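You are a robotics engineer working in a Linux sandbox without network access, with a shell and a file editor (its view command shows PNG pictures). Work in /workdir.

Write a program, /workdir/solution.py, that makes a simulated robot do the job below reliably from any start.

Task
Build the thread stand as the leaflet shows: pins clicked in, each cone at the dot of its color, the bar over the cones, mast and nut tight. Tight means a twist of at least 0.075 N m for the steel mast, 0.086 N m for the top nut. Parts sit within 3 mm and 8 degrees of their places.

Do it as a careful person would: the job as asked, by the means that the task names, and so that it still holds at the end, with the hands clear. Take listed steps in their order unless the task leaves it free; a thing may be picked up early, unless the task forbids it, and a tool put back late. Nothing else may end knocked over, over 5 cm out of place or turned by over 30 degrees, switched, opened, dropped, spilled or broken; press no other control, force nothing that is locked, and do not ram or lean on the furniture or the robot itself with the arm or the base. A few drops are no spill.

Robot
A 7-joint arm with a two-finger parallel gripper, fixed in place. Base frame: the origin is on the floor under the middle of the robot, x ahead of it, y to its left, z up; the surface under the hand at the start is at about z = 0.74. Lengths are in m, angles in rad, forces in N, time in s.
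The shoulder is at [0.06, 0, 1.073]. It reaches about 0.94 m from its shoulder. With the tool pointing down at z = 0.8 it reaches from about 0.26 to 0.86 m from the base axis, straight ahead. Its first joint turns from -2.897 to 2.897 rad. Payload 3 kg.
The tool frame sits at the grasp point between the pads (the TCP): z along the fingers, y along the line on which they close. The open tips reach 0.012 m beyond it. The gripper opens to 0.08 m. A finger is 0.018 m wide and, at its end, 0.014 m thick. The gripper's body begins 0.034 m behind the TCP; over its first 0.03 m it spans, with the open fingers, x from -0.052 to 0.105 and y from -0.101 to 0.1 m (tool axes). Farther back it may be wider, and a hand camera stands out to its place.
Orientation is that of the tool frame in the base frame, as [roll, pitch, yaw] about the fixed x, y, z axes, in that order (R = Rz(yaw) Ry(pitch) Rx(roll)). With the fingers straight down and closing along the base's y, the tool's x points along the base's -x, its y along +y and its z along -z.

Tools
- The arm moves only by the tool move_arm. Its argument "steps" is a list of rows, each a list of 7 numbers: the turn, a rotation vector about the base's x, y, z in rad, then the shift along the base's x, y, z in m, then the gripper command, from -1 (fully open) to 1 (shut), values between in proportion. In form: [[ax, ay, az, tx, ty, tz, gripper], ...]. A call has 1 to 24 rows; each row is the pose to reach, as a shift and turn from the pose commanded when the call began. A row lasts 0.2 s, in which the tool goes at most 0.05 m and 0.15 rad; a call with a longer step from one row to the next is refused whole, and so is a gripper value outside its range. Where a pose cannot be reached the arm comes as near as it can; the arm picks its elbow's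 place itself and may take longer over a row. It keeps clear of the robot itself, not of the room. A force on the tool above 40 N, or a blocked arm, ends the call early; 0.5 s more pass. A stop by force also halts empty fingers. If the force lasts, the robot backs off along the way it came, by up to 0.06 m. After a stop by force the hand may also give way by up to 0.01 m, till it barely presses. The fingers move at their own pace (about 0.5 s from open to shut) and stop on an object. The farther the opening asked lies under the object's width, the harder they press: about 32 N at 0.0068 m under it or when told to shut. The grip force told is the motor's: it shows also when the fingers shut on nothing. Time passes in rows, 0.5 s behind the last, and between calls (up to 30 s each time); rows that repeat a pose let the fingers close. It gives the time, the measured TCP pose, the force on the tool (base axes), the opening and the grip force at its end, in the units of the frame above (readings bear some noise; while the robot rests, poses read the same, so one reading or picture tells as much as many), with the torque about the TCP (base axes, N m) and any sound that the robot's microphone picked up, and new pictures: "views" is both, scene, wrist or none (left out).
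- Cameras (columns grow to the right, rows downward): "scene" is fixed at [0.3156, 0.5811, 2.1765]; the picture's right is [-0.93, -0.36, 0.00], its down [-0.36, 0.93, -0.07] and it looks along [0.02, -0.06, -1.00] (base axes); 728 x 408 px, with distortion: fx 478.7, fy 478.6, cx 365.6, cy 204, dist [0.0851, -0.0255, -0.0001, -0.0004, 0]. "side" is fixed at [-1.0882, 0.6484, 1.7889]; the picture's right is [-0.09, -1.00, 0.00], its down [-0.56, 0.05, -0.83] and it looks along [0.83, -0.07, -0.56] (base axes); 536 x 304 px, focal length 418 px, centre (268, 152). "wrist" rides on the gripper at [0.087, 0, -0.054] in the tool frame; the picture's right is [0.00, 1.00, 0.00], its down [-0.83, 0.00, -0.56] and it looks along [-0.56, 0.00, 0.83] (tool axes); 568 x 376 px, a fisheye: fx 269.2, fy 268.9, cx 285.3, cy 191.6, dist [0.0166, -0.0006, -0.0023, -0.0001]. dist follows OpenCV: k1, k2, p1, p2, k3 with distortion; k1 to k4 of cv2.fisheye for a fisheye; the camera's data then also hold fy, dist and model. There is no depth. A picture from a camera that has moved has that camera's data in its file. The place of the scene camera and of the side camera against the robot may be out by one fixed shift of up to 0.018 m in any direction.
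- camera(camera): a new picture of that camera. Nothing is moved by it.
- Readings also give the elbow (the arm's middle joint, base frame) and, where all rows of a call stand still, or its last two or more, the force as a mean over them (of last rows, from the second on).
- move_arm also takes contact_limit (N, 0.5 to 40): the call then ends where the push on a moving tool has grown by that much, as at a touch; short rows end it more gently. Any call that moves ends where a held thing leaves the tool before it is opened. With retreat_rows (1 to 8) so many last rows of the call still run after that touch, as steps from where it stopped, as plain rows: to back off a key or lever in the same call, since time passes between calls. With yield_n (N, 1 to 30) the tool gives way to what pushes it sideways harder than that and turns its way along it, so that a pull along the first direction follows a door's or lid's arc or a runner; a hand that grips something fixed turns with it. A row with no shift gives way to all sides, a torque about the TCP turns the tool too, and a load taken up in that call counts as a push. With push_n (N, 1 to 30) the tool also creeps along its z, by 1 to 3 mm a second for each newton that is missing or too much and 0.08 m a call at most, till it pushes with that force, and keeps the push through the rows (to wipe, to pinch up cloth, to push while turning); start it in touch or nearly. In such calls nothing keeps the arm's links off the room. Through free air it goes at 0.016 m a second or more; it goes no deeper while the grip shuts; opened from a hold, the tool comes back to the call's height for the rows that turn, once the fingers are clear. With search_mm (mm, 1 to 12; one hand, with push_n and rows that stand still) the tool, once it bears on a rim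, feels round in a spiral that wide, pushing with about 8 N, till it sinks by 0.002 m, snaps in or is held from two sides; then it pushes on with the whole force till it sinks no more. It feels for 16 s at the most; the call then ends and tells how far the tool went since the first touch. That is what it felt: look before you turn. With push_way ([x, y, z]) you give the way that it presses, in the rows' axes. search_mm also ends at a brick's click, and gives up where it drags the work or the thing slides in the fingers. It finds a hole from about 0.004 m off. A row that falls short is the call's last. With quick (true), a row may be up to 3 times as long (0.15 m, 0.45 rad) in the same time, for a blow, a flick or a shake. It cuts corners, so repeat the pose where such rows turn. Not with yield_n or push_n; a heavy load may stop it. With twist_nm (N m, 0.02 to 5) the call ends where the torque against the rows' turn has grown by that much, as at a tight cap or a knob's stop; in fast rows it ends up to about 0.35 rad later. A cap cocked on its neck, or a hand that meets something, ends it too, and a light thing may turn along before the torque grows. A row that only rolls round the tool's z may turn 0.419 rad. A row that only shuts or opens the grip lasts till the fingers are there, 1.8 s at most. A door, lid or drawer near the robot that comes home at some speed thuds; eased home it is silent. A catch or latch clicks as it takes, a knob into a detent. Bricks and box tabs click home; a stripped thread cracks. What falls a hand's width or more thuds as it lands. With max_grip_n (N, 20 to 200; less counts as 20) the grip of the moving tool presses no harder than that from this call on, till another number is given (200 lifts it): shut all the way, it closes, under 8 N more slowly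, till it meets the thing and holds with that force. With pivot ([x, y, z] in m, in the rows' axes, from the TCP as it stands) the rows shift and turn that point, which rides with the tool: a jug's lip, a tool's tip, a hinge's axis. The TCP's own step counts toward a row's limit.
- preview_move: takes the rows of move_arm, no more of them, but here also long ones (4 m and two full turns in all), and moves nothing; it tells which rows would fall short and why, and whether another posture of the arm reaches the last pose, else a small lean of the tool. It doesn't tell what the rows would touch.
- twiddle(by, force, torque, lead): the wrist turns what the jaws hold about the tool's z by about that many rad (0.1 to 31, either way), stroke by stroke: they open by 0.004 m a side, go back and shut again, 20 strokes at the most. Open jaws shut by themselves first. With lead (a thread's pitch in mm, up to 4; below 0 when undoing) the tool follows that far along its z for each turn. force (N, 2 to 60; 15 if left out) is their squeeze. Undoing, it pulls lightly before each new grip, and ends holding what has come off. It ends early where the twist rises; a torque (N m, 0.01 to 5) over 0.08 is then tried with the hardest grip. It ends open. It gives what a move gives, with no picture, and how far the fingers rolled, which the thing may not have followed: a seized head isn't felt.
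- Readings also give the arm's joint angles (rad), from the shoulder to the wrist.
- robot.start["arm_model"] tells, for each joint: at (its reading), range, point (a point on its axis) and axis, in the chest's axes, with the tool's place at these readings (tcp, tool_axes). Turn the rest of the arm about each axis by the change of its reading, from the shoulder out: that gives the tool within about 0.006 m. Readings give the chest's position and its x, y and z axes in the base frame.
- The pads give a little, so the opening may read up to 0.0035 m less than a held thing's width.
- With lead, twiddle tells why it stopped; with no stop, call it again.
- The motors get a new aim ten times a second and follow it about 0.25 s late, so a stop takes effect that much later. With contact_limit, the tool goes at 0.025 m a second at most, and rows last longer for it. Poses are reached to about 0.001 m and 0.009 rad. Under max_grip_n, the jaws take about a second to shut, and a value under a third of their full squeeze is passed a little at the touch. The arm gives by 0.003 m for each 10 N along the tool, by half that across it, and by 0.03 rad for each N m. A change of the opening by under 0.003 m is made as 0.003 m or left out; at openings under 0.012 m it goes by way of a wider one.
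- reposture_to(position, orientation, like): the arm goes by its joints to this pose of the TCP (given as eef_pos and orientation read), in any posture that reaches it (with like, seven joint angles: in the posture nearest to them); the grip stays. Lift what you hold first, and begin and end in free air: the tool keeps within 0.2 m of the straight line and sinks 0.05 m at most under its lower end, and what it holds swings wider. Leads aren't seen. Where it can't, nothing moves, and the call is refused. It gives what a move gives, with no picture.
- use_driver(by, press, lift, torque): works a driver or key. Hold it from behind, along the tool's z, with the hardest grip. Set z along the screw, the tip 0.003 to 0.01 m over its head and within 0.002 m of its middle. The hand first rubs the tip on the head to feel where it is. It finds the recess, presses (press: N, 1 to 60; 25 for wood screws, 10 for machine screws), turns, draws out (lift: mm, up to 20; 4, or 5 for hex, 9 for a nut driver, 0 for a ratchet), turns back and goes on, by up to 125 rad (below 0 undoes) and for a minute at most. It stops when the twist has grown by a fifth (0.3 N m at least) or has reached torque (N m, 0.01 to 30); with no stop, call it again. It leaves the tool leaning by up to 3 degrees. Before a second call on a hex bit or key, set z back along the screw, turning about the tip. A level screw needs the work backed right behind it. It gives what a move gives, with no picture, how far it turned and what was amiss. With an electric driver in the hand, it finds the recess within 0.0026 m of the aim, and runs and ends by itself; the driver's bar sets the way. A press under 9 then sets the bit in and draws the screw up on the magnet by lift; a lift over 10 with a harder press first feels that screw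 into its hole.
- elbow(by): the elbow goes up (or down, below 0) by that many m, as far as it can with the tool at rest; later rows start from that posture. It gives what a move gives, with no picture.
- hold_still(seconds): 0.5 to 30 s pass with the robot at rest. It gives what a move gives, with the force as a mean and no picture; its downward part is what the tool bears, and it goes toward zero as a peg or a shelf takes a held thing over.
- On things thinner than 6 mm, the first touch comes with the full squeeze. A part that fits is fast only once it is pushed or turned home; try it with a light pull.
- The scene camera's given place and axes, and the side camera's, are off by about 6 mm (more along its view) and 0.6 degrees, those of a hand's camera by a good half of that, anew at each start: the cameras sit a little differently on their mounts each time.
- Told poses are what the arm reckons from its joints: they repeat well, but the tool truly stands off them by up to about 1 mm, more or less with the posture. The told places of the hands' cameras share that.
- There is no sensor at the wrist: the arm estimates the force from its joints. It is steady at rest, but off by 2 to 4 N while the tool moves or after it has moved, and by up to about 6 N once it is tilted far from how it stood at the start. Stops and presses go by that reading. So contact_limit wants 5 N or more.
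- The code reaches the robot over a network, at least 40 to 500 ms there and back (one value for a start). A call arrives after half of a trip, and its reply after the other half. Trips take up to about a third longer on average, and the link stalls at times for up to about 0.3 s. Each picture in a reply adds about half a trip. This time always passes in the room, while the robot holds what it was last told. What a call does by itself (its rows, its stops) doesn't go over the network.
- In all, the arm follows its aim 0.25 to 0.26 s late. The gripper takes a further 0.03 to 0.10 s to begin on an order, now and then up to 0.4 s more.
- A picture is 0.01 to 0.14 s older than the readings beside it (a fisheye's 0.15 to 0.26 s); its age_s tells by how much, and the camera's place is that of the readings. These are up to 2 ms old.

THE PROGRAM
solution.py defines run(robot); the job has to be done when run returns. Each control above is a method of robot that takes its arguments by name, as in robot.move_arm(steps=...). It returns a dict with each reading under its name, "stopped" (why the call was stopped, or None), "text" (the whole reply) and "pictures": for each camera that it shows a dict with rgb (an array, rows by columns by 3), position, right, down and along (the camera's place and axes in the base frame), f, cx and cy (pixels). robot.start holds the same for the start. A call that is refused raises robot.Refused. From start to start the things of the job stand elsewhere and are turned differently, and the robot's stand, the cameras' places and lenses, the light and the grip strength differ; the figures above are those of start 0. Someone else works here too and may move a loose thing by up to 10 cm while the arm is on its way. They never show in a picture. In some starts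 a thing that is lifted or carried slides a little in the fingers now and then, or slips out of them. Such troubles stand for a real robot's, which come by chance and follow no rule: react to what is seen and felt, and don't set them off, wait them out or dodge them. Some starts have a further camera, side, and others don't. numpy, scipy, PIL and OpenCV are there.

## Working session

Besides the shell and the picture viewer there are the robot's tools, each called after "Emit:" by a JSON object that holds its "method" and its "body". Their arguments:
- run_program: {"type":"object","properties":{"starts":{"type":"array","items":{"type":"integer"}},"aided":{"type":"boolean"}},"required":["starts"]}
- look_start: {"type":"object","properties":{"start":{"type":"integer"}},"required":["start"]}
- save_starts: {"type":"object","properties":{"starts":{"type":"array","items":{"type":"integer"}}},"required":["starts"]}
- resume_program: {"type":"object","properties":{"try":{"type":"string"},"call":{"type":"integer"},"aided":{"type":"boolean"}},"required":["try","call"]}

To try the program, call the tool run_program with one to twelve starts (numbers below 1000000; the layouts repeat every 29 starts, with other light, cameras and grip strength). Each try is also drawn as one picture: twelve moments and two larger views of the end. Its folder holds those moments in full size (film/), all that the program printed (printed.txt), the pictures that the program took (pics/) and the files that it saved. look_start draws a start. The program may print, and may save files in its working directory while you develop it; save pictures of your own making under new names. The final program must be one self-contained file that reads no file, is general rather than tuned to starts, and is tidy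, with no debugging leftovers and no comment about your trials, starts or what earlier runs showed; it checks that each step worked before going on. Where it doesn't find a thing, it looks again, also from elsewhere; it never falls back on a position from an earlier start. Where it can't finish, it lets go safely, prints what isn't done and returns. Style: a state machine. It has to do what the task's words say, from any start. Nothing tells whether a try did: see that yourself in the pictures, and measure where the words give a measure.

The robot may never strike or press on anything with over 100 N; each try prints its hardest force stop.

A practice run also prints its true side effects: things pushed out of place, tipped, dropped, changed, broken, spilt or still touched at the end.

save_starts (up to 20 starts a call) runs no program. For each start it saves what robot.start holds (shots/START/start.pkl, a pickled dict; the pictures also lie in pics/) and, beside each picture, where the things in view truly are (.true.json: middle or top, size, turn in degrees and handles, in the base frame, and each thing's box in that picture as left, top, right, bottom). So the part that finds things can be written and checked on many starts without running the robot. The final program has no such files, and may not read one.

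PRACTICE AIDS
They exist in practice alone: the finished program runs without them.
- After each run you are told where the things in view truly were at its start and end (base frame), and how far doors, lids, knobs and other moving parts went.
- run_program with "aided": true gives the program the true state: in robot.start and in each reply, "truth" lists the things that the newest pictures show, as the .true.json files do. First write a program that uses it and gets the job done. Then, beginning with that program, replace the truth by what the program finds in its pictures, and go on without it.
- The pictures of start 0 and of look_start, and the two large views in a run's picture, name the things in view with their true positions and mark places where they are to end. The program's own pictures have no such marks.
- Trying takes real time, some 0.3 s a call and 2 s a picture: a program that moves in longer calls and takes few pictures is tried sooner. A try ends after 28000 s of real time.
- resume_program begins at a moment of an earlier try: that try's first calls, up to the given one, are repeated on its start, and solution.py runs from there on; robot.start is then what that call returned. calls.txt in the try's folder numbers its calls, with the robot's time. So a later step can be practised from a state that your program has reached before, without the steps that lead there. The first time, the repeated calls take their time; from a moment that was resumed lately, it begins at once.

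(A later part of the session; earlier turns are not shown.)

```bash
cd /workdir && cat src/g_scene.py
```

```text
# ---------------------------------------------------------------- what is where

class Scene:
    """The map of the table, and what the pictures say about it."""

    def __init__(self):
        self.mount = np.zeros(6)    # the camera's calibration
        self.table = self.white = self.dots = None      # colours
        self.base = self.rack = self.leaflet = None
        self.kit = []               # the loose things as they were first seen
        self.loose = []             # parts that are still to be taken, and the spare cones
        self.fitted = []            # (kind, station) of what is on the base
        self.missed = []            # things that a single view failed to show
        self.outline = None         # of the table top

    def open_places(self, kind):
        return sorted((x for x in PLACES[kind] if (kind, x) not in self.fitted), key=abs)

    @property
    def step(self):
        """The kind of part that the leaflet asks for next."""
        return next((kind for kind in ORDER if self.open_places(kind)), None)

    def seated(self, kind, station):
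        return Thing(kind, self.base.at(station), self.base.yaw, HANDLING[kind].seat)

    def things(self, but=None, but_station=None):
        standing = [thing for thing in (self.base, self.rack, self.leaflet, *self.loose) if thing and thing is not but]
        return standing + [self.seated(kind, x) for kind, x in self.fitted if x != but_station]

    def obstacles(self, but=None, but_station=None):
        return cloud(self.things(but, but_station))

    def candidates(self, kind, station):
        """The upright, loose parts that would do for the station."""
        things = [thing for thing in self.loose if thing.kind == kind and not thing.lean]
        if kind != "cone" or not things:
            return things
        gaps = [colour_gap(cone.colour - self.white, self.dots[station] - self.white) for cone in things]
        return [things[np.argmin(gaps)]] if min(gaps) < 0.3 else []

    def wanted(self, thing):
        """Whether the loose thing is one of the parts that go on the stand."""
        return any(thing in self.candidates(thing.kind, x) for x in self.open_places(thing.kind))

    def ahead(self, kind):
        """The scene as it will be when the turn of this kind of part comes."""
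        earlier, scene = ORDER[:ORDER.index(kind)], copy.copy(self)
        scene.fitted = self.fitted + [(step, x) for step in earlier for x in self.open_places(step)]
        scene.loose = [thing for thing in self.loose if thing.kind not in earlier or not self.wanted(thing)]
        return scene

    # ---- the base

    def landmarks(self):
        """The points by which the base can be told."""
        holes = [lift(self.base.at(x), PLATE) for x in self.open_places("pin")]
        return holes + [lift(self.base.at(x, DOT_OFFSET), PLATE) for x in STATIONS]

    def marks(self, view, base, reach):
        return base_marks(view, base, reach, self.open_places("pin"))

    def track_base(self, view):
        """Brings the base's place up to date from the marks in the view. False if they aren't there."""
        marks = self.marks(view, self.base, 0.006)
        fitted = fit_rigid(self.base, marks)
        shifts = np.array([xy - self.base.at(*own) for own, xy in marks]).reshape(-1, 2)
        DBG('  base', len(marks), np.r_[(fitted.xy - self.base.xy) * 1e3, np.degrees(wrap(fitted.yaw - self.base.yaw))] if fitted else (shifts * 1e3).round(1).tolist())
        turn = wrap(fitted.yaw - self.base.yaw) if fitted else 0.0
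        if abs(turn) > np.radians(1):
            self.base = fitted
        elif fitted or len(marks) >= 2 and np.ptp(shifts, axis=0).max() < 0.0015:
            self.base = replace(self.base, xy=self.base.xy + np.median(shifts, 0), yaw=self.base.yaw + 0.2 * turn)
        else:
            return len(marks) == 1 and np.linalg.norm(shifts) < 0.0015
        return True

    def measure_base(self, views, base):
        for reach in (0.012, 0.004):
            base = base and fit_rigid(base, [mark for view in views for mark in self.marks(view, base, reach)])
        return base

    def find_base(self, views):
        base = find_long(Plan(views, PLATE), "base", least=0.08)
        return base and orient_base(views, base)

    def calibrate(self, views, base):
        calibration = calibrate(views, base, self.mount)
        if not calibration:
            raise Setback("the camera could not be calibrated on the base")
        self.mount, self.base = calibration
        self.white = plate_colour(views, self.base, 0.09, 0.03)
        self.dots = {x: plate_colour(views, self.base, x, DOT_OFFSET) for x in STATIONS}

    # ---- the other things

    def map(self, views):
        """Finds everything on the table anew."""
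        base = self.measure_base(views, self.base) or self.measure_base(views, self.find_base(views))
        if not base:
            raise Setback("the base is not to be seen")
        self.base = base
        top = Plan(views, TABLE)
        self.outline = table_outline(top)
        self.leaflet = find_long(top, "leaflet", [base]) or self.leaflet
        rack = find_long(Plan(views, TABLE + HEIGHT["rack"] / 2), "rack")
        if rack and not (self.rack and np.abs(self.rack.own(rack.at(np.array([-0.1, 0.1])))[:, 1]).max() < 0.008
                         and np.linalg.norm(rack.xy - self.rack.xy) < 0.01):
            self.rack = rack
        bar = find_long(Plan(views, TABLE + HEIGHT["bar"]), "bar", [base]) if self.open_places("bar") else None
        self.loose = [bar] if bar else []
        if self.rack and self.open_places("pin"):
            self.rack, rods = find_rods(views, self.rack, bool(self.open_places("mast")))
            self.loose += rods
        large = [thing for thing in (base, self.rack, self.leaflet, bar) if thing]
        for kind in ("cone", "pad", "holder", "nut"):
            margin = RADIUS[kind] + (0.002 if kind == "pad" else -0.006)
            for thing in find_round(views, kind):
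                crowded = any(np.linalg.norm(thing.xy - other.xy) < RADIUS[other.kind] + 0.008
                              for other in self.loose if other.kind in SIGHT_HEIGHT)
                if not crowded and not any(other.covers(thing.xy, margin) for other in large):
                    self.loose.append(thing)
        for thing in self.loose:
            if thing.kind == "cone":
                thing.colour = yarn_colour(views, thing)
        kind = self.step
        for x in self.open_places(kind) if kind in ("pad", "holder", "cone") else ():
            # A part that fell may have slid down a pin.
            if any(part.kind == kind for part in self.missing()) and sum(self.sits(view, kind, x) for view in views) >= 2:
                self.fitted.append((kind, x))

    # ---- parts that have fallen

    def missing(self):
        """The parts of the kit that are neither on the map nor on the base."""
        def unlike(part, thing):
            return np.linalg.norm((part.colour - thing.colour)[1:] if part.kind == "cone" else part.xy - thing.xy)

        left = [part for part in self.kit if part.kind in PROFILE]
        for thing in self.loose + [replace(self.seated(kind, x), colour=self.dots.get(x)) for kind, x in self.fitted]:
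            twins = [part for part in left if part.kind == thing.kind]
            if twins:
                left.remove(min(twins, key=lambda part: unlike(part, thing)))
        return sorted(left, key=lambda part: ORDER.index(part.kind))

    def vacant(self, points):
        """For each point, whether no known thing is there."""
        free = points[:, 2] > self.floor(points[:, :2], 0.001)
        for thing in self.things():
            if thing.kind in PROFILE:
                ends = thing.on_axis([0.0, HEIGHT[thing.kind]])
                free &= cylinder_gap(points, *ends, RADIUS[thing.kind]) > 0.002
            elif thing.kind in ("leaflet", "bar"):
                height = 1.0 if thing.kind == "leaflet" else HEIGHT["bar"]
                free &= ~thing.covers(points[:, :2], 0.001) | (np.abs(points[:, 2] - thing.foot - height / 2) > height / 2 + 0.002)
        return free

    def traces(self, views, part):
        """Places that have the part's colour now, and did not look so when the table was first seen."""
        low, high = self.outline.min((0, 1)), self.outline.max((0, 1))
        xy = np.dstack(np.meshgrid(*map(np.arange, low, high, [0.003] * 2))).reshape(-1, 2)
        xy = xy[[cv2.pointPolygonTest(self.outline, place, True) > 0.01 for place in xy.tolist()]]
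        places = lift(xy, self.floor(xy))
        points = places + min(RADIUS[part.kind], 0.01) * UP
        colours = np.array([view.sample(points) for view in views if view.earlier])
        votes = (np.nan_to_num(tinted(part, colours)) * [view.changed(points) for view in views if view.earlier]).sum(0)
        return places[(votes > np.maximum(1.5, 0.25 * np.isfinite(colours[..., 0]).sum(0))) & self.vacant(points)]

    def seek(self, views, part):
        """The poses in which a missing part seems to lie, the likeliest first."""
        part, random = replace(part, origin=part), np.random.default_rng(len(views))
        found = self.fit(views, part, self.traces(views, part), random.uniform(-np.pi, np.pi, 15000), random)
        DBG('  seek', part.kind, [(round(e, 2), t.middle.round(3).tolist()) for e, t in found[:3]])
        guesses = []
        for evidence, guess in found:
            apart = all(np.linalg.norm(guess.middle - other.middle) > 0.025 for other in guesses)
            if apart and evidence > max(0.15, 0.6 * found[0][0]):
                guesses.append(guess)
        return guesses[:3]

    def refit(self, views, guess):
        """The evidence and the pose of a fallen part, from close views of where it seemed to be."""
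        steps, random = np.arange(-0.024, 0.025, 0.001), np.random.default_rng(len(views))
        xy = guess.middle[:2] + np.dstack(np.meshgrid(steps, steps)).reshape(-1, 2)
        turns = np.pi * random.integers(2, size=30000) + random.standard_cauchy(30000) * 0.006 / HEIGHT[guess.kind]
        evidence, part = best_of(self.fit(views, guess, lift(xy, self.floor(xy)), guess.yaw + turns, random))
        if part and upside_down(views, part):
            part = part.posed(part.middle, part.yaw + np.pi, np.pi - part.lean)
        DBG('  refit', evidence, part and (part.middle.round(4).tolist(), np.degrees([part.yaw, part.lean])))
        return evidence, part and self.settle(part)

    def fit(self, views, part, places, yaws, random):
        """Pairs (evidence, part) for the poses at these places that the views bear out, the likeliest first."""
        def allowed(centres, axes):
            belly = np.interp(HEIGHT[part.kind] / 2, *PROFILE[part.kind]) * np.linalg.norm(axes[:, :2], axis=1)
            lowest = [centres + share * HEIGHT[part.kind] * axes - np.outer(belly, UP) for share in (-0.3, 0.0, 0.3)]
            return (np.all([point[:, 2] > self.floor(point[:, :2], -0.004) - 0.003 for point in lowest], 0)
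                    & (centres[:, 2] - underside(part.kind, axes[:, 2]) > TABLE - 0.002)
                    & (tree.query(centres[:, :2])[0] < 0.006) & self.vacant(centres))

        if not len(places):
            return []
        tree = KDTree(places[:, :2])
        centres, axes = resting_poses(part.kind, places, yaws, random)
        if part.lean:
            centres[:500] = part.middle + random.normal(0, 0.002, (500, 3))
            axes[:500] = np.outer(random.choice([-1, 1], 500), part.axis)
        return fit_outline(views, part, centres, axes, allowed, random)

    def settle(self, part):
        """The part standing or lying squarely on what is under it, if its pose is near to that."""
        floor, size = self.floor(part.middle[:2]), max(HEIGHT[part.kind], 2 * RADIUS[part.kind])
        if part.lean < 0.1 + 0.002 / size:
            on_stud = part.kind == "mast" and np.linalg.norm(part.middle[:2] - self.base.xy) < 0.006
            return part.rested(part.middle[:2], floor + THREAD_LENGTH * on_stud, 0.0, 0.0)
        for lean in (LYING[part.kind], np.pi):
            rested = part.rested(part.middle[:2], floor, part.yaw, lean)
            if abs(part.lean - lean) < 0.005 / size and abs(part.middle[2] - rested.middle[2]) < 0.003:
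                return rested
        return part

    def floor(self, xy, margin=0.0):
        """The height of what a part would stand on there."""
        on_rack = self.rack.covers(xy, margin) if self.rack else False
        return np.where(on_rack, RACK, np.where(self.base.covers(xy, margin), PLATE, TABLE))

    # ---- what a single view tells

    def sits(self, view, kind, station):
        """Whether the view shows a part of this kind in its place on the base."""
        part = self.seated(kind, station)
        if kind in RODS:
            evidence = rod_evidence([view], part.xy[None], RADIUS[kind], PLATE + 0.015, part.top - 0.025)[0]
            DBG('  rod stands', evidence)
            return evidence > 0.15
        if kind == "bar":
            return self.bar_skew(view) is not None
        if kind == "pad":
            xy = find_spot(view, part.xy, part.foot + 0.004, RADIUS["pad"], 0.008, REDNESS)
        elif kind == "holder":
            toward = unit(view.position[:2] - part.xy)
            arc = np.array([turn2(angle) @ toward for angle in (-0.7, 0.0, 0.7)])
            felt, cover = view.sample(lift(part.xy + np.multiply.outer([0.023, 0.011], arc), part.foot))[..., 2]
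            if np.isfinite(felt).all(): DBG('  holder', felt, cover)
            return bool(np.median(felt) > 0.35 and np.all(np.abs(cover) < 0.25))
        else:
            xy = measure_round(view, part)
        if xy is not None: DBG('  sits', (xy - part.xy) * 1e3)
        return xy is not None and np.linalg.norm(xy - part.xy) < 0.003

    def bar_skew(self, view):
        """How far the bar on the mast is turned from the row of cones, or None if it doesn't show there."""
        for turn in (0.0, 0.1, -0.1, 0.2, -0.2, 0.3, -0.3):
            bar = Thing("bar", self.base.xy, self.base.yaw + turn, HANDLING["bar"].seat)
            bar = fit_rigid(bar, bar_marks(view, bar, 0.008))
            if bar and np.linalg.norm(bar.xy - self.base.xy) < 0.004:
                return wrap(bar.yaw - self.base.yaw)
        return None

    def shows(self, view, point, thing):
        return faces(view, point) and in_sight(view.position, point, self.obstacles(but=thing), 0.02)

    def gone(self, view, thing):
        """Whether the view shows that the thing is no longer where the map has it."""
        if thing.kind in SIGHT_HEIGHT:
            return (faces(view, lift(thing.xy + 0.03 * circle(8), thing.top))
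                    and self.shows(view, lift(thing.xy, thing.top), thing)
                    and measure_round(view, thing) is None and not sightings(view, thing.kind, thing.xy, 0.008))
        if thing.kind == "bar":
            places = thing.at(np.array([-0.135, -0.09, 0.09, 0.135]))
        elif thing.kind == "rack":
            places = thing.at(0.095 * np.array([1, 1, -1, -1]), 0.018 * np.array([1, -1, -1, 1]))
        else:
            return False
        shown = [point for point in lift(places, thing.top) if self.shows(view, point, thing)]
        return len(shown) >= 2 and (material(thing.kind, view.sample(np.array(shown))) < 0.1).sum() >= 2

    def check(self, view):
        """Raises a setback if something has been moved, unless a survey has already disproved that."""
        for thing in self.things():
            disproved = any(np.linalg.norm(thing.xy - other.xy) < 0.012 for other in self.missed)
            if thing.foot == TABLE and not disproved and self.gone(view, thing):
                self.missed.append(thing)
                raise Setback(f"a {thing.kind} is no longer where it was")

    # ---- room on the table

    def on_table(self, thing):
        corners = thing.at(np.array([-0.14, 0.14])) if thing.kind == "bar" else [thing.xy]
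        return all(cv2.pointPolygonTest(self.outline, xy.tolist(), True) > 0.045 for xy in corners)

    def free_spots(self, thing):
        """The round thing as it would stand at each place with room round it, those near its own first."""
        steps, others, home = np.arange(-0.51, 0.5, 0.03), self.obstacles(but=thing), thing.origin or thing
        shifts = sorted(np.dstack(np.meshgrid(steps, steps)).reshape(-1, 2), key=np.linalg.norm)
        moved = [replace(home, xy=home.xy + shift, foot=TABLE) for shift in shifts]
        return [spot for spot in moved if self.on_table(spot) and room(spot, others) > 0.022]

    def slides(self, thing, ways, longest):
        """The thing as it would rest after each straight slide that meets nothing, the shortest first."""
        others = self.obstacles(but=thing)
        walls = others[others[:, 2] > self.floor(thing.middle[:2])]
        rolls = thing.kind != "pad" and np.sin(thing.lean) > 0.5
        needed = min(0.003, room(thing, walls) - (0.004 if rolls else 0.0005))
        for length in np.arange(0.01, longest + 0.005, 0.01):
            ways = [way for way in ways if room(replace(thing, xy=thing.xy + length * way), walls) > needed]
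            moved = [thing.rested(thing.middle[:2] + length * way, TABLE, thing.yaw, LYING[thing.kind] if rolls else 0.0)
                     for way in ways]
            if round(100 * length) % 3 == 0:
                yield from (spot for spot in moved if self.on_table(spot) and room(spot, others) > needed)
```

```bash
cd /workdir && sed -n 1,420p src/h_build.py
```

```text
# ---------------------------------------------------------------- the job

class State(Enum):
    EXPLORE = auto()
    SURVEY = auto()
    SEEK = auto()
    CHOOSE = auto()
    DRAG = auto()
    INSPECT = auto()
    PICK = auto()
    CARRY = auto()
    FIT = auto()
    TIGHTEN = auto()
    VERIFY = auto()
    ALIGN = auto()
    SET_DOWN = auto()
    RECOVER = auto()
    FINISH = auto()
    END = auto()


@dataclass
class Job:
    """One part on its way: to a station on the base, or (station None) to a handier spot on the table."""
    thing: Thing
    station: float
    pick: Pose
    place: Pose


class Builder:
    SURVEY_HEIGHT, LOOK_HEIGHT = 1.12, 1.05
    WIDEST_AZIMUTH = 2.05
    STEEPEST = np.radians(67)   # tilt of the hand, to stand a fallen part up
    FAIR = 0.25                 # the merit of a job that needs no preparing
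    MOST_SETBACKS = 12          # in a row, with no part fitted in between

    def __init__(self, robot):
        self.arm = Arm(robot)
        self.planner = Planner(robot.start)
        self.scene = Scene()
        self.scene.table = table_colour(robot.start["pictures"]["wrist"])
        self.span = None            # the azimuths between which the table lies
        self.tour = []              # the poses from which the table was first seen, with their views
        self.views = []             # of the latest survey
        self.job = self.load = None
        self.felt = None            # the pixels that a pad filled when it was taken
        self.foreseen = []          # parts for which it is settled whether they can wait where they are
        self.spares_shifted = []    # where spare cones were put that stood in the way
        self.bar_skew = self.bar_aim = 0.0
        self.setbacks = 0

    def run(self, state=State.EXPLORE):
        while state is not State.END:
            CHECKPOINT(self, state)
            try:
                state = getattr(self, state.name.lower())()
            except (Setback, self.arm.robot.Refused) as setback:
                print(f"{state.name.lower()}: {setback}")
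                self.setbacks += 1
                state = State.END if state is State.FINISH else State.RECOVER
        left = [f"{len(self.scene.open_places(kind))} x {kind}" for kind in ORDER if self.scene.open_places(kind)]
        print("Not done: " + ", ".join(left) if left else "The stand is built.")

    # ---- going

    def holding(self):
        if self.load.kind == "pad":
            return self.arm.feels_grip()
        return self.arm.width > HANDLING[self.load.kind].width - 0.005

    def check_hold(self):
        if self.load and not self.holding():
            self.arm.line(rest=4)
            if not self.holding():
                kind, self.load = self.load.kind, None
                raise Setback(f"the {kind} slipped out of the fingers")

    def travel(self, goal, **options):
        stopped = None
        for _ in range(3):
            if stopped == Arm.FELL_SHORT or self.arm.twisted():
                self.unwind()
            legs = self.planner.route(self.arm.pose, goal, self.scene.obstacles(), self.arm.opening, self.load)
            stopped = self.arm.follow(legs, **options)
            self.check_hold()
            if not stopped:
                return
            if stopped != Arm.FELL_SHORT and "left the tool" not in stopped:
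                break
        raise Setback(f"stopped on the way ({stopped})")

    def rise(self):
        """Goes straight up as far as the arm reaches, then to where it is above everything."""
        pose = self.arm.pose
        z = max(pose.position[2], self.SURVEY_HEIGHT + (np.linalg.norm(self.load.foot) if self.load else 0.0))
        self.arm.line(self.planner.ceiling(pose, z).position, step=0.02, contact_limit=30)
        high = self.planner.within_reach(pose.at_height(z))
        if high:
            self.arm.line(high.position, step=0.02)
        return self.arm.position[2] > z - 0.03

    def unwind(self):
        """Gives the joints room again."""
        DBG('   ** unwind', self.arm.joints)
        if self.rise():
            azimuth = np.clip(self.planner.polar(self.arm.position)[1], -self.WIDEST_AZIMUTH, self.WIDEST_AZIMUTH)
            position = self.planner.cartesian(0.6, azimuth, self.arm.position[2] + 0.03)
            tilt = np.clip(self.arm.pose.tilt, -0.5, 0.3) if self.load else 0.0
            self.arm.straighten(self.planner.within_reach(Pose(position, azimuth, tilt)))
        DBG('   ** unwound', self.arm.joints)

    # ---- looking

    def view(self):
        return View(self.arm.reply["pictures"]["wrist"], self.scene.mount, self.scene.table,
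                    0.0 if self.load else self.arm.width)

    def look_from(self, pose):
        if pose is None:
            raise Setback("no free place to look from")
        self.travel(pose, views="wrist")
        return self.view()

    def viewpoint(self, point, grip, z, slant, aside=0.0):
        return self.planner.viewpoint(point, grip, z, slant, aside, self.scene.obstacles(), self.arm.opening, self.load)

    def viewpoints(self, centre, points, grip, z, obstacles):
        """Poses near the grip that look at the centre, those first that have the most of the points in view."""
        options = []
        for turn, slant, aside in itertools.product((0, 0.7, -0.7, 1.5, -1.5), (0.3, 0.55), (0, 0.07, -0.07)):
            pose = self.viewpoint(centre, replace(grip, yaw=grip.yaw + turn), z, slant, aside)
            if pose and self.planner.suits(pose):
                seen = sum(would_see(pose, point, obstacles, self.load) for point in points)
                options.append((seen + 3 - 0.8 * abs(turn) - 3 * abs(aside) - slant, pose))
        return ranked(options)

    def lookout(self, azimuth, outer=False):
        azimuth = np.clip(azimuth, -self.WIDEST_AZIMUTH, self.WIDEST_AZIMUTH)
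        return Pose(self.planner.cartesian(0.73 if outer else 0.46, azimuth, self.SURVEY_HEIGHT),
                    azimuth, 0.0 if outer else -0.15)

    def arc(self, step, outer):
        """Lookouts from one end of the table to the other, which are other ones after each setback."""
        count = int(np.ptp(self.span) / step) + 2 + self.setbacks % 3
        return [self.lookout(azimuth, outer) for azimuth in np.linspace(*self.span, count)]

    # ---- states: getting to know the table

    def explore(self):
        """Follows the table to both its ends, finds the base and calibrates the camera on it."""
        def has_table(view, azimuth):
            line = np.array([self.planner.cartesian(radius, azimuth, TABLE) for radius in np.arange(0.4, 0.85, 0.01)])
            return (np.abs(view.sample(line)[:, 1:]).max(1) < 0.12).sum() >= 8

        scene, step = self.scene, 0.33 - 0.04 * (self.setbacks % 3)
        self.arm.line(lift(self.arm.position[:2], self.SURVEY_HEIGHT))
        first = self.planner.polar(self.arm.position)[1]
        inner = {first: self.look_from(self.lookout(first))}
        for way in (step, -step):
            azimuth = first
            while azimuth * np.sign(way) < self.WIDEST_AZIMUTH - 0.15 and has_table(inner[azimuth], azimuth + way):
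                azimuth += way
                inner[azimuth] = self.look_from(self.lookout(azimuth))
        scene.table = np.median([table_colour(view.picture) for view in inner.values()], 0)
        self.span = min(inner), max(inner)
        tour = [(self.lookout(azimuth), View(inner[azimuth].picture, scene.mount, scene.table))
                for azimuth in sorted(inner, reverse=True)]
        tour += [(pose, self.look_from(pose)) for pose in self.arc(0.25, outer=True)]

        base = scene.find_base([view for _, view in tour])
        if not base:
            raise Setback("the base is not to be seen")
        centre, azimuth = lift(base.xy, PLATE), self.planner.polar(base.xy)[1]
        for turn, tilt, slant in ((-1.4, 0, 0.3), (0, 0, 0.3), (1.5, 0, 0.3), (1.5, -0.35, 0.6), (3.0, 0, 0.3)):
            pose = self.viewpoint(centre, Pose(centre, azimuth + turn, tilt), 1.04, slant)
            tour.append((pose, self.look_from(pose)))
        views = [view for _, view in tour]
        scene.calibrate(views, base)
        DBG('mount', scene.mount[:3] * 1e3, np.degrees(scene.mount[3:]), 'views', len(views), 'az', np.degrees(self.span))
        scene.map(views)
        self.tour, scene.kit = tour, [replace(thing) for thing in scene.loose]
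        SURVEYED(self)
        return State.CHOOSE

    def survey(self):
        """Looks over the whole table again, from where it was first seen; if setbacks go on, from elsewhere too."""
        self.arm.opening = 0.08
        self.views = []
        for pose, earlier in self.tour:
            self.views.append(self.look_from(pose))
            self.views[-1].earlier = earlier
        if self.setbacks > 2:
            self.views += [self.look_from(pose) for pose in self.arc(0.25, outer=self.setbacks % 2)]
        self.scene.map(self.views)
        SURVEYED(self)
        return State.SEEK

    def close_views(self, thing):
        """Looks at a thing from nearby and from all sides."""
        z, views = max(thing.top + 0.065, thing.middle[2] + 0.7 * HEIGHT[thing.kind]), []
        self.scene.loose.append(thing)
        try:
            for turn in (-1.2, 0.0, 1.3, 2.6):
                pose = self.viewpoint(thing.middle, Pose(None, self.planner.polar(thing.xy)[1] + turn), z, 0.3)
                if pose:
                    views.append(self.look_from(pose))
        finally:
            self.scene.loose.remove(thing)
        return views

    def seek(self):
        """Finds out where and how the parts lie that the survey did not find standing on the table."""
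        scene = self.scene
        for part in scene.missing():
            fits = []
            for guess in scene.seek(self.views, part):
                fits.append(scene.refit(self.close_views(guess), guess))
                DBG('  close', PIC())
                if fits[-1][0] > 0.35:
                    break
            evidence, found = best_of(fits)
            if evidence > 0.25:
                scene.loose.append(found)
        return State.CHOOSE

    # ---- states: deciding

    @staticmethod
    def opening(thing, yaw):
        """How wide the jaws are, to pass round the thing with the hand at that yaw."""
        return HANDLING[thing.kind].opening + 0.028 * abs(np.sin(thing.lean) * np.sin(yaw - thing.yaw))

    def lying_grips(self, thing, obstacles):
        """The ways to hold a fallen part. A rod may be taken aslant if it has room to swing as the jaws shut."""
        grips, everything = [], np.r_[obstacles, balls(thing)]
        for point, turn in itertools.product(thing.on_axis(LYING_HOLDS[thing.kind]), np.radians(np.arange(-90, 90, 15))):
            floor, slant = self.scene.floor(point[:2]), abs(np.sin(thing.lean) * np.sin(turn))
            swung = replace(thing, xy=point[:2] + turn2(turn) @ (thing.xy - point[:2]), yaw=thing.yaw + turn)
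            if slant < 0.09 or thing.kind in RODS and slant < 0.75 and room(swung, obstacles[obstacles[:, 2] > floor]) > 0:
                for yaw in (swung.yaw, swung.yaw + np.pi):
                    found = self.planner.grips(point, [yaw], everything, self.opening(thing, yaw), 0.04, floor=floor)
                    grips += [((1 - slant) * merit, pose) for merit, pose in found if merit]
        return grips

    def pick_grips(self, thing, obstacles, thorough=False):
        """The ways to hold the thing where it is. A thorough search also takes a pad short of its middle."""
        if thing.lean:
            return self.lying_grips(thing, obstacles)
        handling = HANDLING[thing.kind]
        yaws = np.r_[Planner.YAWS, Planner.YAWS + np.radians(5)] if thorough else Planner.YAWS
        return self.planner.grips(lift(thing.xy, thing.foot + handling.hold_at),
                                  thing.yaw + np.array([0, np.pi]) if thing.kind == "bar" else yaws,
                                  obstacles, handling.opening, 0.04, floor=max(thing.foot, TABLE),
                                  insets=(0.0, 0.003, 0.006) if thorough and thing.kind == "pad" else (0.0,))

    def place_grips(self, kind, station, scene, but=None):
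        handling, base = HANDLING[kind], scene.base
        yaws = base.yaw + (np.array([0, np.pi]) if kind == "bar" else Planner.YAWS)
        return self.planner.grips(lift(base.at(station), handling.release + handling.hold_at), yaws,
                                  scene.obstacles(but, station), handling.opening,
                                  handling.entry - handling.release + 0.022, 1.5 if kind in THREAD_PITCH else 0.0)

    @staticmethod
    def match(thing, station, picks, places):
        """The best job that takes the thing and leaves it with the hand at one and the same tilt."""
        lean_cost = 2.0 if thing.kind in THREAD_PITCH else 0.3
        return best_of((a * b / (1 + lean_cost * abs(pick.tilt)), Job(thing, station, pick, place))
                       for (a, pick), (b, place) in zip(picks, places))

    def choose(self):
        """Settles which part goes where next, and how the hand stands at both ends."""
        scene, kind = self.scene, self.scene.step
        self.planner.daring = 0.001 * np.clip(self.setbacks - 1, 0, 5)
        for thing in scene.loose:
            if thing.lean:
                if self.plan_righting(thing):
                    return State.PICK
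                if self.plan_clearing(thing, 0.0):
                    return State.INSPECT
                if self.plan_drag(thing, 0.0):
                    return State.DRAG
        if kind is None:
            return State.FINISH
        if self.plan_ahead():
            return State.INSPECT
        stations = scene.open_places(kind)
        things = list(dict.fromkeys(thing for x in stations for thing in scene.candidates(kind, x)))
        if not things:
            raise Setback(f"no {kind} is to be seen")
        picks = {thing: self.pick_grips(thing, scene.obstacles(but=thing)) for thing in things}
        places = {x: self.place_grips(kind, x, scene, things[0] if len(things) == 1 else None) for x in stations}
        jobs = {(thing, x): self.match(thing, x, picks[thing], places[x])
                for x in stations for thing in scene.candidates(kind, x)}
        pairings = itertools.permutations(things + [None] * (len(stations) - len(things)), len(stations))
        chosen = max(([jobs[pair] for pair in zip(pairing, stations) if pair in jobs] for pairing in pairings),
                     key=lambda chosen: sum(np.log(1 + 1000 * merit) for merit, _ in chosen))
        merit, self.job = next((option for option in chosen if option[0] > self.FAIR), best_of(chosen))
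        if merit <= self.FAIR:
            for thing in (thing for thing in things if thing.foot != IN_RACK):
                ease = best_of(picks[thing])[0]
                if picks[thing] and self.plan_relay(thing, scene, merit):
                    return State.INSPECT
                if ease < 0.5 and self.plan_drag(thing, ease):
                    return State.DRAG
                if ease < 0.5 and self.plan_clearing(thing, ease):
                    return State.INSPECT
        if merit == 0:
            raise Setback(f"the hand has no room to take a {kind} to its place")
        CHOSEN(self, merit)
        return State.INSPECT

    def plan_righting(self, thing):
        """Plans to stand a fallen part up: a rod in its place on the base, any other part on the table.

        Where the hand cannot tilt that far, the part is left leaning so little that it tips upright by
        itself. Failing that, it is laid on its side at a handier spot.
        """
        scene, kind, others = self.scene, thing.kind, self.scene.obstacles(but=thing)
        handling = HANDLING[kind]
        holds = [(ease, pick, Load.of(thing, pick.position, pick.axes))
                 for ease, pick in sorted(self.lying_grips(thing, others), key=lambda grip: -grip[0])]
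        spots = [spot.xy for spot in scene.free_spots(thing) if 0.42 < self.planner.polar(spot.xy)[0] < 0.74]
        spots = spots[:3] + spots[3:100:16]

        @functools.cache
        def able(lean):
            """The easiest holds with which the hand can give the part that lean."""
            return [hold for hold in holds if abs(hold[2].pose(replace(thing, lean=lean)).tilt) < self.STEEPEST][:24]

        def to_base():
            for (ease, pick, load), x, yaw in itertools.product(able(0.0), scene.open_places(kind), Planner.YAWS):
                place = load.pose(Thing(kind, scene.base.at(x), yaw, handling.release))
                merit = self.planner.merit(place, others, handling.opening, 0.05)
                yield ease * merit * np.cos(place.tilt), Job(thing, x, pick, place)

        def to_table(lean):
            for sign, (rank, xy), yaw in itertools.product((1, -1), enumerate(spots), Planner.YAWS[::3]):
                onward = Pose(lift(xy, TABLE + 0.03), yaw + np.pi * (sign < 0), -0.6)
                handy = self.planner.merit(onward, others, handling.opening, 0.04) ** 2 if lean > 1.5 else 1.0
                for ease, pick, load in able(sign * lean) if handy else ():
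                    place = load.pose(thing.rested(xy, TABLE, yaw, sign * lean)).over(TABLE)
                    merit = self.planner.merit(place, others, handling.opening, 0.04, load=load)
                    yield ease * merit * handy * 0.93 ** rank, Job(thing, None, pick, place)

        tipping = np.arctan(2 * RADIUS[kind] / HEIGHT[kind])
        ways = [to_base()] if kind in RODS else [to_table(share * tipping) for share in (0.0, 0.25, 0.45, 0.65)]
        for way in ways + [to_table(LYING[kind] + extra) for extra in (0.0, 0.2, 0.4) if extra == 0 or thing.lean > 2.3]:
            merit, job = best_of(way)
            if merit > 0.03:
                self.job = job
                CHOSEN(self, merit)
                return True
        return False

    def plan_ahead(self):
        """Plans to move a part while that is still easy, if the growing stand would bar the way to it."""
        for thing in self.scene.loose:
            if thing.kind in SIGHT_HEIGHT and thing not in self.foreseen and self.scene.wanted(thing):
                self.foreseen.append(thing)
                if thing.kind != self.scene.step:
                    then = self.scene.ahead(thing.kind)
                    ease = best_of(self.pick_grips(thing, then.obstacles(but=thing)))[0]
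                    DBG('  ahead', thing.kind, thing.xy, ease) if ease < 0.5 else None
                    if ease < 0.3 and self.plan_relay(thing, then, ease + 0.1):
                        return True
        return False

    def plan_relay(self, thing, then, to_beat):
        """Plans to set the thing down at a spot where it is easier to take in the scene as it is then."""
        kind, others, later = thing.kind, self.scene.obstacles(but=thing), then.obstacles(but=thing)
        picks = self.pick_grips(thing, others, thorough=True)
        ease = best_of(picks)[0]
        if kind == "bar" or ease < to_beat + 0.1:
            return False
        ends = [self.place_grips(kind, x, then) for x in then.open_places(kind) if thing in then.candidates(kind, x)]
        if max(best_of(places)[0] for places in ends) < to_beat + 0.2:
            return False
        spots = [spot for spot in self.scene.free_spots(thing) if 0.52 < self.planner.polar(spot.xy)[0] < 0.76]
        for spot in spots[:120:3]:
            merit, job = self.match(thing, None, picks, self.pick_grips(spot, others))
            if merit > 0.5 * ease:
                grips = self.pick_grips(spot, later)
                onward = max(self.match(thing, None, grips, places)[0] for places in ends)
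                if onward > max(to_beat + 0.1, self.FAIR) and best_of(grips)[0] > 0.6:
                    self.job = job
                    CHOSEN(self, merit)
                    return True
        return False

    def plan_slide(self, moved, starts, opening, ways, longest, outcome, least):
        """Plans the straight move of a thing, by one of the poses, whose outcome is best and over least."""
        others, best = self.scene.obstacles(but=moved), (least, None)
        for spot in self.scene.slides(moved, ways, longest):
            stroke = self.planner.stroke(starts, spot.xy - moved.xy, others, opening)
            if stroke:
                best = best_of([best, (outcome(spot), stroke)])
            if best[0] > 0.75:
                break
        if best[1]:
            self.job = Job(moved, None, *best[1])
            CHOSEN(self, -best[0])
        return bool(best[1])

    def plan_clearing(self, thing, ease):
        """Plans to set a neighbour aside if that makes room for the hand; a spare cone by a little, and once."""
        scene = self.scene
        for other in scene.loose:
            shifted = any(np.linalg.norm(other.xy - xy) < 0.015 for xy in self.spares_shifted)
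            near = other is not thing and np.linalg.norm(other.xy - thing.middle[:2]) < 0.25
            if shifted or not near or other.lean or other.kind not in SIGHT_HEIGHT:
                continue
            rest = [standing for standing in scene.things(but=thing) if standing is not other]

            def outcome(*spot):
                return best_of(self.pick_grips(thing, cloud([*rest, *spot])))[0]

            starts = ranked(self.pick_grips(other, scene.obstacles(but=other)))
            if outcome() > ease + 0.2 and self.plan_slide(other, starts, HANDLING[other.kind].opening, circle(16),
```

```bash
cd /workdir && sed -n 421,840p src/h_build.py
```

```text
                                                          0.12 if scene.wanted(other) else 0.03, outcome, ease + 0.15):
                if not scene.wanted(other):
                    self.spares_shifted.append(self.job.place.position[:2])
                return True
        return False

    @staticmethod
    def drags(thing):
        """Where the fingertips could press on the thing, and the ways they could then move it."""
        if thing.lean:
            *centre, radius = balls(thing)[len(balls(thing)) // 2]
            crest = lift([centre[:2]], min(centre[2] + radius, thing.top))
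            if thing.kind == "pad" or np.sin(thing.lean) < 0.5:
                return [(crest, circle(16))]
            along, across = (heading(thing.yaw + turn + np.array([0.0, np.pi])) for turn in (0.0, np.pi / 2))
            rolls = [(crest - radius * lift(0.5 * way, 0.13), [way]) for way in across if thing.kind not in RODS]
            return [(crest, along)] + rolls
        if thing.kind == "pad":
            return [(lift(thing.xy + reach * circle(8), thing.top), circle(16)) for reach in (0.008, 0.016)]
        return [(lift([thing.xy], thing.top), circle(16))] if thing.kind in ("bar", "nut") else []

    def plan_drag(self, thing, ease):
        """Plans to slide or roll a part with the fingertips to where the hand has more room for it."""
        def outcome(spot):
            return best_of(self.pick_grips(spot, others))[0]

        others, longest = self.scene.obstacles(but=thing), 0.24 if thing.lean else 0.12
        yaws = thing.yaw + (np.array([-np.pi, np.pi]) / 2 if thing.kind in RODS else Planner.YAWS)
        return any(self.plan_slide(thing, self.planner.touches(points, yaws, others), DRAG_OPENING, ways, longest,
                                   outcome, ease + 0.2) for points, ways in self.drags(thing))

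    # ---- states: fetching a part

    def drag(self):
        """Puts the fingertips on a flat part and slides it along."""
        arm, thing, start, end = self.arm, self.job.thing, self.job.pick, self.job.place
        arm.opening = DRAG_OPENING
        view = self.look_from(self.viewpoint(thing.middle, start, self.LOOK_HEIGHT, 0.3))
        self.scene.check(view)
        arm.raise_elbow()
        self.scene.loose.remove(thing)
        view = self.look_from(self.planner.within_reach(start.at_height(start.position[2] + 0.028)))
        if not self.still_there(view, thing):
            raise Setback(f"the {thing.kind} is no longer where it was")
        arm.steer(np.zeros(3), start.position[:2], start.axes, start.position[2] + np.array([0.018, 0.01]), contact_limit=7)
        for _ in range(3):
            arm.shift(start.position[2] - 0.012 - arm.position[2], step=0.002, contact_limit=5)
            DBG('  touch', (arm.position - start.position) * 1e3, arm.reply['ft_force'], arm.reply['stopped'])
            if arm.position[2] < start.position[2] + 0.003:
                break
        arm.shift(-0.002, rest=1)
        DBG('  press', (arm.position - start.position) * 1e3, arm.reply['ft_force'])
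        arm.line(arm.aim + end.position - start.position, step=0.005, contact_limit=20, views="wrist")
        DBG('  dragged', (arm.position - end.position) * 1e3, arm.reply['stopped'], arm.reply['ft_force'], PIC())
        arm.shift(0.03, step=0.01)
        self.setbacks += 1
        return State.RECOVER

    def inspect(self):
        """Looks whether the part and what stands round it are still there, and measures its place."""
        thing, grip = self.job.thing, self.job.pick
        self.arm.opening = HANDLING[thing.kind].opening
        is_rod = thing.kind in RODS
        point = lift(thing.xy, thing.foot + np.mean(RODS[thing.kind]) if is_rod else thing.top)
        views = [self.look_from(self.viewpoint(point, grip, self.LOOK_HEIGHT, 0.35 if is_rod else 0.3, aside))
                 for aside in ((0.09, -0.09) if is_rod else (0.0,))]
        self.scene.check(views[-1])
        self.arm.raise_elbow()
        if is_rod:
            xy, evidence = find_rod(views, thing)
            DBG('  rod', round(evidence, 2))
            xy = xy if evidence > 0.35 else None
        elif thing.kind == "bar":
            bar = fit_rigid(thing, bar_marks(views[0], thing, 0.008))
            xy = bar and bar.xy
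            if bar:
                self.job.pick = replace(grip, yaw=grip.yaw + wrap(bar.yaw - thing.yaw))
                thing.yaw = bar.yaw
        else:
            slant = 0.55 - 0.12 * (self.setbacks % 3)
            xy = measure_round(self.look_from(self.viewpoint(point, grip, thing.top + 0.06, slant)), thing)
        if xy is None:
            raise Setback(f"the {thing.kind} is no longer where it was")
        DBG('  seen', (xy - thing.xy) * 1e3)
        self.job.pick = replace(self.job.pick, position=grip.position + lift(xy - thing.xy, 0.0))
        thing.xy = xy
        return State.PICK

    def still_there(self, view, thing):
        """A last glance from just above the part."""
        if thing.kind == "bar":
            return bool(bar_marks(view, thing, 0.003))
        if thing.kind in RODS or thing.lean:
            return True
        if thing.kind in ("nut", "pad"):
            redness = view.sample(lift(thing.xy + (RADIUS[thing.kind] - 0.006) * circle(12), thing.top))[:, 2]
            DBG('  redness', np.nanmin(redness), np.isfinite(redness).sum())
            return (redness < 0.3).sum() <= 1
        rim = lift(thing.xy + 0.014 * circle(8), thing.top)
        return not view.project(rim)[1].all() or measure_round(view, thing, 0.004) is not None

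    def pick(self):
        """Comes down round the part, shuts the jaws on it and lifts it clear."""
        arm, thing, grip = self.arm, self.job.thing, self.job.pick
        handling, depth = HANDLING[thing.kind], grip.position[2]
        above = max(thing.top + 0.024, depth + 0.02)
        arm.opening = self.opening(thing, grip.yaw)
        there = self.still_there(self.look_from(self.planner.within_reach(grip.at_height(above))), thing)
        self.scene.loose.remove(thing)
        DBG('  there', there, PIC())
        if not there and self.setbacks < 2:
            raise Setback(f"the {thing.kind} is no longer where it was")
        heights = [above - 0.007, (above + depth) / 2 - 0.003, depth + 0.003, depth]
        arm.steer(np.zeros(3), grip.position[:2], grip.axes, heights, contact_limit=7)
        DBG('  at', (arm.position - grip.position) * 1e3, SWIVEL(self))
        if np.linalg.norm(arm.position - grip.position) > 0.0025:
            raise Setback(f"the fingers did not get round the {thing.kind}")
        arm.set_jaws(handling.squeeze)
        arm.set_jaws(handling.squeeze, rest=14 if thing.kind == "pad" else 0, views="wrist")
        DBG('  grip', arm.width, arm.reply['grasp_force'], PIC())
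        if abs(arm.width - handling.width) > 0.004 or not arm.feels_grip():
            raise Setback(f"the jaws did not get hold of the {thing.kind}")
        self.load = Load.of(thing, arm.position, arm.axes)
        self.felt = felt_pixels(self.view(), thing) if thing.kind == "pad" and not thing.lean else None
        for _ in range(2):
            stopped = arm.shift(depth + 0.036 - arm.position[2], step=0.006, contact_limit=20)
            self.check_hold()
            if not stopped:
                return State.SET_DOWN if self.job.station is None else State.CARRY
        self.let_go()
        raise Setback(f"the {thing.kind} did not come up")

    def upright(self, xy, z, yaw):
        """The pose at which the load hangs upright, with its underside over xy at the height z."""
        return self.load.pose(Thing(self.load.kind, xy, yaw, z))

    def hover(self, xy, z, yaw):
        return self.look_from(self.planner.within_reach(self.upright(xy, z, yaw)))

    def carry(self):
        """Takes the part over its place, looks where the base is now and how the part sits in the hand."""
        scene, job = self.scene, self.job
        low = HANDLING[self.load.kind].entry + 0.03
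        view = self.hover(scene.base.at(job.station), low, job.place.yaw)
        if not job.thing.lean and not scene.track_base(view):
            grip = Pose(self.arm.position, job.place.yaw, self.arm.pose.tilt)
            poses = self.viewpoints(lift(scene.base.at(job.station), PLATE), scene.landmarks(), grip,
                                    max(grip.position[2], 1.02), scene.obstacles())
            if not any(scene.track_base(self.look_from(pose)) for pose in poses[:7:3]):
                raise Setback("the base is no longer where it was")
            view = self.hover(scene.base.at(job.station), low, job.place.yaw)
        DBG('  arrive', PIC(), self.arm.width)
        self.arm.raise_elbow()
        if self.load.kind == "pad": DBG('  felt', self.felt.sum(), (view.redness()[self.felt] < 0.25).sum())
        if self.load.kind == "pad" and (view.redness()[self.felt] < 0.25).sum() > 50 and self.setbacks < 3:
            raise Setback("the pad has slid in the fingers")
        return State.FIT

    # ---- states: fitting it

    @property
    def foot(self):
        """Where the underside of the load is."""
        return self.arm.position + self.arm.axes @ self.load.foot

    def lower(self, z):
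        """Lowers the load's underside to z, or till it bears on something; mere rubbing does not stop it."""
        for _ in range(5):
            before = self.foot[2]
            stopped = self.arm.shift(z - before, step=0.003, rest=1, contact_limit=6)
            self.check_hold()
            if not stopped or before - self.foot[2] < 0.0015 or self.foot[2] < z + 0.002:
                break

    def press(self, force, rows, **options):
        self.arm.line(rest=rows, push_n=force, push_way=[0, 0, -1], **options)
        self.check_hold()

    def approach(self, xy, axes, entry, goal):
        """Lowers the load at xy, well aimed by the time it gets to the entry, on to the goal or till it bears."""
        heights = entry + np.array([0.020, 0.013, 0.008, 0.005, 0.0025])
        self.arm.sounds = ""
        self.arm.steer(self.load.foot, xy, axes, heights, contact_limit=7)
        self.check_hold()
        DBG('  over', (self.foot - lift(xy, entry)) * 1e3, SWIVEL(self))
        self.lower(goal)
        DBG('  lowered', (self.foot - lift(xy, entry)) * 1e3, self.arm.sounds)

    def tap_round(self, xy):
        """Taps the load down at places round xy till it sinks. A pin with play would follow a rubbing search."""
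        landed = self.foot[2]
        for offset in np.r_[0.002 * circle(6), 0.004 * circle(12)]:
            self.arm.shift(landed + 0.006 - self.foot[2], step=0.005)
            self.arm.steer(self.load.foot, xy + offset, self.arm.axes, [landed + 0.003], contact_limit=7)
            self.lower(landed - 0.007)
            DBG('  search tap', offset * 1e3, (self.foot - lift(xy, landed)) * 1e3)
            if self.foot[2] < landed - 0.004:
                return True
        return False

    def put_on(self, xy, axes, entry, goal):
        """Lowers the load onto the pin or into the hole at xy, and feels for it if need be. Did it go in?

        A part that has slid down in the fingers bears too early, so the height alone doesn't tell.
        """
        self.approach(xy, axes, entry, goal)
        found = self.foot[2] < entry - 0.0025 or self.arm.clicked()
        if not found and self.load.kind != "pad":
            if self.load.kind in ("holder", "cone"):
                found = self.tap_round(xy)
            else:
                self.press(8, 3, search_mm=6 if self.load.retries else 4)
                found = "sank" in (self.arm.reply["stopped"] or "") or self.arm.clicked()
                DBG('  search', (self.foot - lift(xy, entry)) * 1e3, self.arm.sounds, (self.arm.reply['stopped'] or '')[17:50])
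            self.lower(goal)
        return found or self.foot[2] < entry - 0.0025

    def let_go(self):
        opening, self.load = HANDLING[self.load.kind].opening, None
        self.arm.set_jaws(opening)
        self.arm.aim_at_reading()

    def fit(self):
        """Brings the part down to its seat or onto its thread."""
        kind, place = self.load.kind, self.job.place
        handling = HANDLING[kind]
        yaw = place.yaw
        if kind == "bar":
            yaw += wrap(2 * (self.scene.base.yaw - yaw)) / 2
        goal = handling.release - (0.003 if handling.release == handling.seat else 0.0)
        xy = self.scene.base.at(self.job.station)
        if not self.put_on(xy, self.upright(xy, goal, yaw).axes, handling.entry, goal):
            raise Setback(f"the {kind} did not find its place")
        if kind == "mast" and self.job.thing.lean:
            # Held by its middle it can't be screwed: it is left on its stud and taken anew.
            self.let_go()
            self.arm.withdraw()
            self.scene.loose.append(Thing(kind, xy, foot=PLATE + THREAD_LENGTH))
            return State.CHOOSE
        if kind in THREAD_PITCH:
            return State.TIGHTEN
        if kind == "pin":
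            self.click_in()
        elif kind != "pad" and self.foot[2] > (handling.entry + handling.release) / 2:
            raise Setback(f"the {kind} got stuck on its way down")
        self.let_go()
        self.arm.withdraw()
        return State.VERIFY

    def click_in(self):
        for force in (25, 30, 30):
            self.press(force, 7)
            DBG('  press', force, self.arm.sounds, (self.foot[2] - HANDLING['pin'].seat) * 1e3)
            if self.arm.clicked():
                return
        raise Setback("the pin did not click in")

    def screw_down(self, kind):
        """Turns the part in the jaws until it is tight. Returns how far its thread went in."""
        turned = 0.0
        for _ in range(5):
            rolled, tight = self.arm.twiddle(20, THREAD_PITCH[kind])
            DBG('  twiddle', self.arm.position[2], rolled, self.arm.reply.get('heard'), self.arm.reply['stopped'])
            turned += rolled
            if tight:
                break
        self.draw_off(kind)
        if not tight:
            raise Setback(f"the {kind} did not come tight")
        return turned / (2 * np.pi) * THREAD_PITCH[kind] / 1000

    def draw_off(self, kind):
        """Takes the open hand up from a screwed part and turns the wrist back to the middle of its range."""
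        self.arm.set_jaws(HANDLING[kind].opening)
        self.arm.line(self.planner.ceiling(self.arm.pose, self.scene.seated(kind, 0.0).top + 0.035).position, step=0.015)
        self.arm.turn_about(self.arm.aim[:2], self.arm.joints[6] + 0.4)

    def tighten(self):
        """Starts the thread with a quarter turn, then screws the part down until it is tight."""
        arm, kind = self.arm, self.load.kind
        arm.turn_about(self.foot[:2], -np.pi / 2, push_n=5, push_way=[0, 0, -1])
        self.check_hold()
        DBG('  quarter', (self.foot[2] - HANDLING[kind].seat) * 1e3, arm.reply['stopped'])
        self.let_go()
        z = HANDLING[kind].seat + THREAD_LENGTH + HANDLING[kind].hold_at
        arm.steer(np.zeros(3), self.scene.base.xy, pointing(arm.pose.yaw), [z] * 3)
        self.scene.fitted.append((kind, 0.0))
        try:
            travel = self.screw_down(kind)
        finally:
            self.scene.fitted.pop()
        if travel < THREAD_LENGTH / 2:
            raise Setback(f"the {kind} jammed before it was down")
        return State.VERIFY

    def verify(self):
        """Looks whether the part sits where it should, if need be from several sides."""
        scene, kind, station = self.scene, self.job.thing.kind, self.job.station
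        scene.fitted.append((kind, station))
        part, grip = scene.seated(kind, station), Pose(self.arm.position, self.arm.pose.yaw)
        if kind in ("bar", "nut"):
            centre, z = lift(part.xy, 0.90), 1.12
            points = [lift(part.at(x), part.top) for x in STATIONS]
        else:
            centre, z = lift(part.xy, PLATE), self.LOOK_HEIGHT
            points = list(lift(part.xy + 1.3 * RADIUS[kind] * circle(6), part.top if kind != "mast" else 0.85))
        poses = self.viewpoints(centre, 2 * points + scene.landmarks(), grip, z, scene.obstacles(but_station=station))
        for pose in poses[:7:3]:
            view = self.look_from(pose)
            scene.track_base(view)
            skew = scene.bar_skew(view) if kind in ("bar", "nut") else 0.0
            if scene.sits(view, kind, station) and skew is not None:
                break
        else:
            scene.fitted.pop()
            raise Setback(f"the {kind} does not show in its place")
        DBG('  done', PIC(), self.arm.reply['time_s'], 'skew %.1f' % np.degrees(skew) if skew else '')
        self.bar_skew = skew
        if abs(skew) > np.radians(3 if kind == "bar" else 6):
            scene.fitted.pop()
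            return State.ALIGN
        self.setbacks = 0
        scene.check(view)
        return State.CHOOSE

    def reach_round(self, thing, xy, yaw):
        """Brings the open hand down round a part that is on the mast."""
        handling = HANDLING[thing.kind]
        z = thing.foot + handling.hold_at
        self.arm.opening = handling.opening
        self.travel(Pose(lift(xy, z + 0.04), yaw))
        if self.arm.steer(np.zeros(3), xy, pointing(yaw), [z + 0.02, z + 0.008, z], contact_limit=7):
            raise Setback(f"the fingers did not get round the {thing.kind}")

    def align(self):
        """Turns the bar over the cones. A nut that is on is eased for that, and tightened again."""
        arm, scene, kind = self.arm, self.scene, self.job.thing.kind
        self.setbacks += 1
        if self.setbacks > 3:
            print("The bar does not stay over the cones.")
            return State.FINISH
        nut, bar = scene.seated("nut", 0.0), scene.seated("bar", 0.0)
        azimuth = self.planner.polar(nut.xy)[1]
        if kind == "nut":
            self.bar_aim -= self.bar_skew / 2
            self.reach_round(nut, nut.xy, azimuth)
            arm.set_jaws(0.0)
            arm.turn_about(nut.xy, 1.5)
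            self.draw_off("nut")
        bar.yaw += self.bar_skew
        yaw = azimuth + 1.0 + wrap(2 * (bar.yaw - azimuth - 1.0)) / 2
        self.reach_round(bar, bar.xy - 0.032 * heading(yaw), yaw)
        arm.set_jaws(0.0, max_grip_n=20)
        arm.turn_about(bar.xy, self.bar_aim - self.bar_skew)
        arm.line(rest=2)
        arm.set_jaws(HANDLING["bar"].opening, max_grip_n=200)
        if kind == "nut":
            self.reach_round(nut, nut.xy, azimuth)
            self.screw_down("nut")
        return State.VERIFY

    # ---- states: when something has gone wrong

    def set_down(self):
        """Puts the load on its new spot, or back where it came from."""
        thing, rest = self.job.thing, self.job.place if self.job.station is None else self.job.pick
        foot = rest.position + rest.axes @ self.load.foot
        in_rack = thing.foot == IN_RACK
        entry = RACK if in_rack else foot[2]
        self.travel(self.planner.within_reach(rest.at_height(rest.position[2] + entry - foot[2] + 0.03)))
        if in_rack:
            rests = self.put_on(thing.xy, rest.axes, entry, IN_RACK - 0.0005) and self.foot[2] < entry - 0.005
        else:
            self.approach(foot[:2], rest.axes, entry, entry - 0.0005)
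            rests = self.foot[2] < entry + 0.02
        if not rests:
            raise Setback(f"the {thing.kind} could not be set down")
        thing.xy, thing.foot = self.foot[:2], TABLE if self.job.station is None else thing.foot
        self.let_go()
        self.arm.withdraw()
        if thing.lean:
            self.setbacks += 1
        else:
            self.scene.loose.append(thing)
        return State.RECOVER if self.setbacks else State.CHOOSE

    def recover(self):
        """Frees the hand and goes back to looking."""
        if self.load and not self.holding():
            self.load = None
        if self.setbacks > self.MOST_SETBACKS + bool(self.load):
            return State.FINISH
        if self.load:
            self.rise()
            self.load.retries += 1
            return State.CARRY if self.job.station is not None and self.load.retries % 2 else State.SET_DOWN
        if self.job and self.arm.opening < HANDLING[self.job.thing.kind].opening:
            self.arm.set_jaws(HANDLING[self.job.thing.kind].opening)
        self.unwind()
        return State.SURVEY if self.tour else State.EXPLORE

    def finish(self):
        """Lets go of whatever is still held, where it bears on something, and takes the hand clear."""
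        if self.load:
            self.lower(TABLE)
            self.let_go()
        self.rise()
        self.arm.opening = 0.08
        self.travel(self.lookout(self.planner.polar(self.arm.position)[1]))
        return State.END


def run(robot):
    Builder(robot).run()
```

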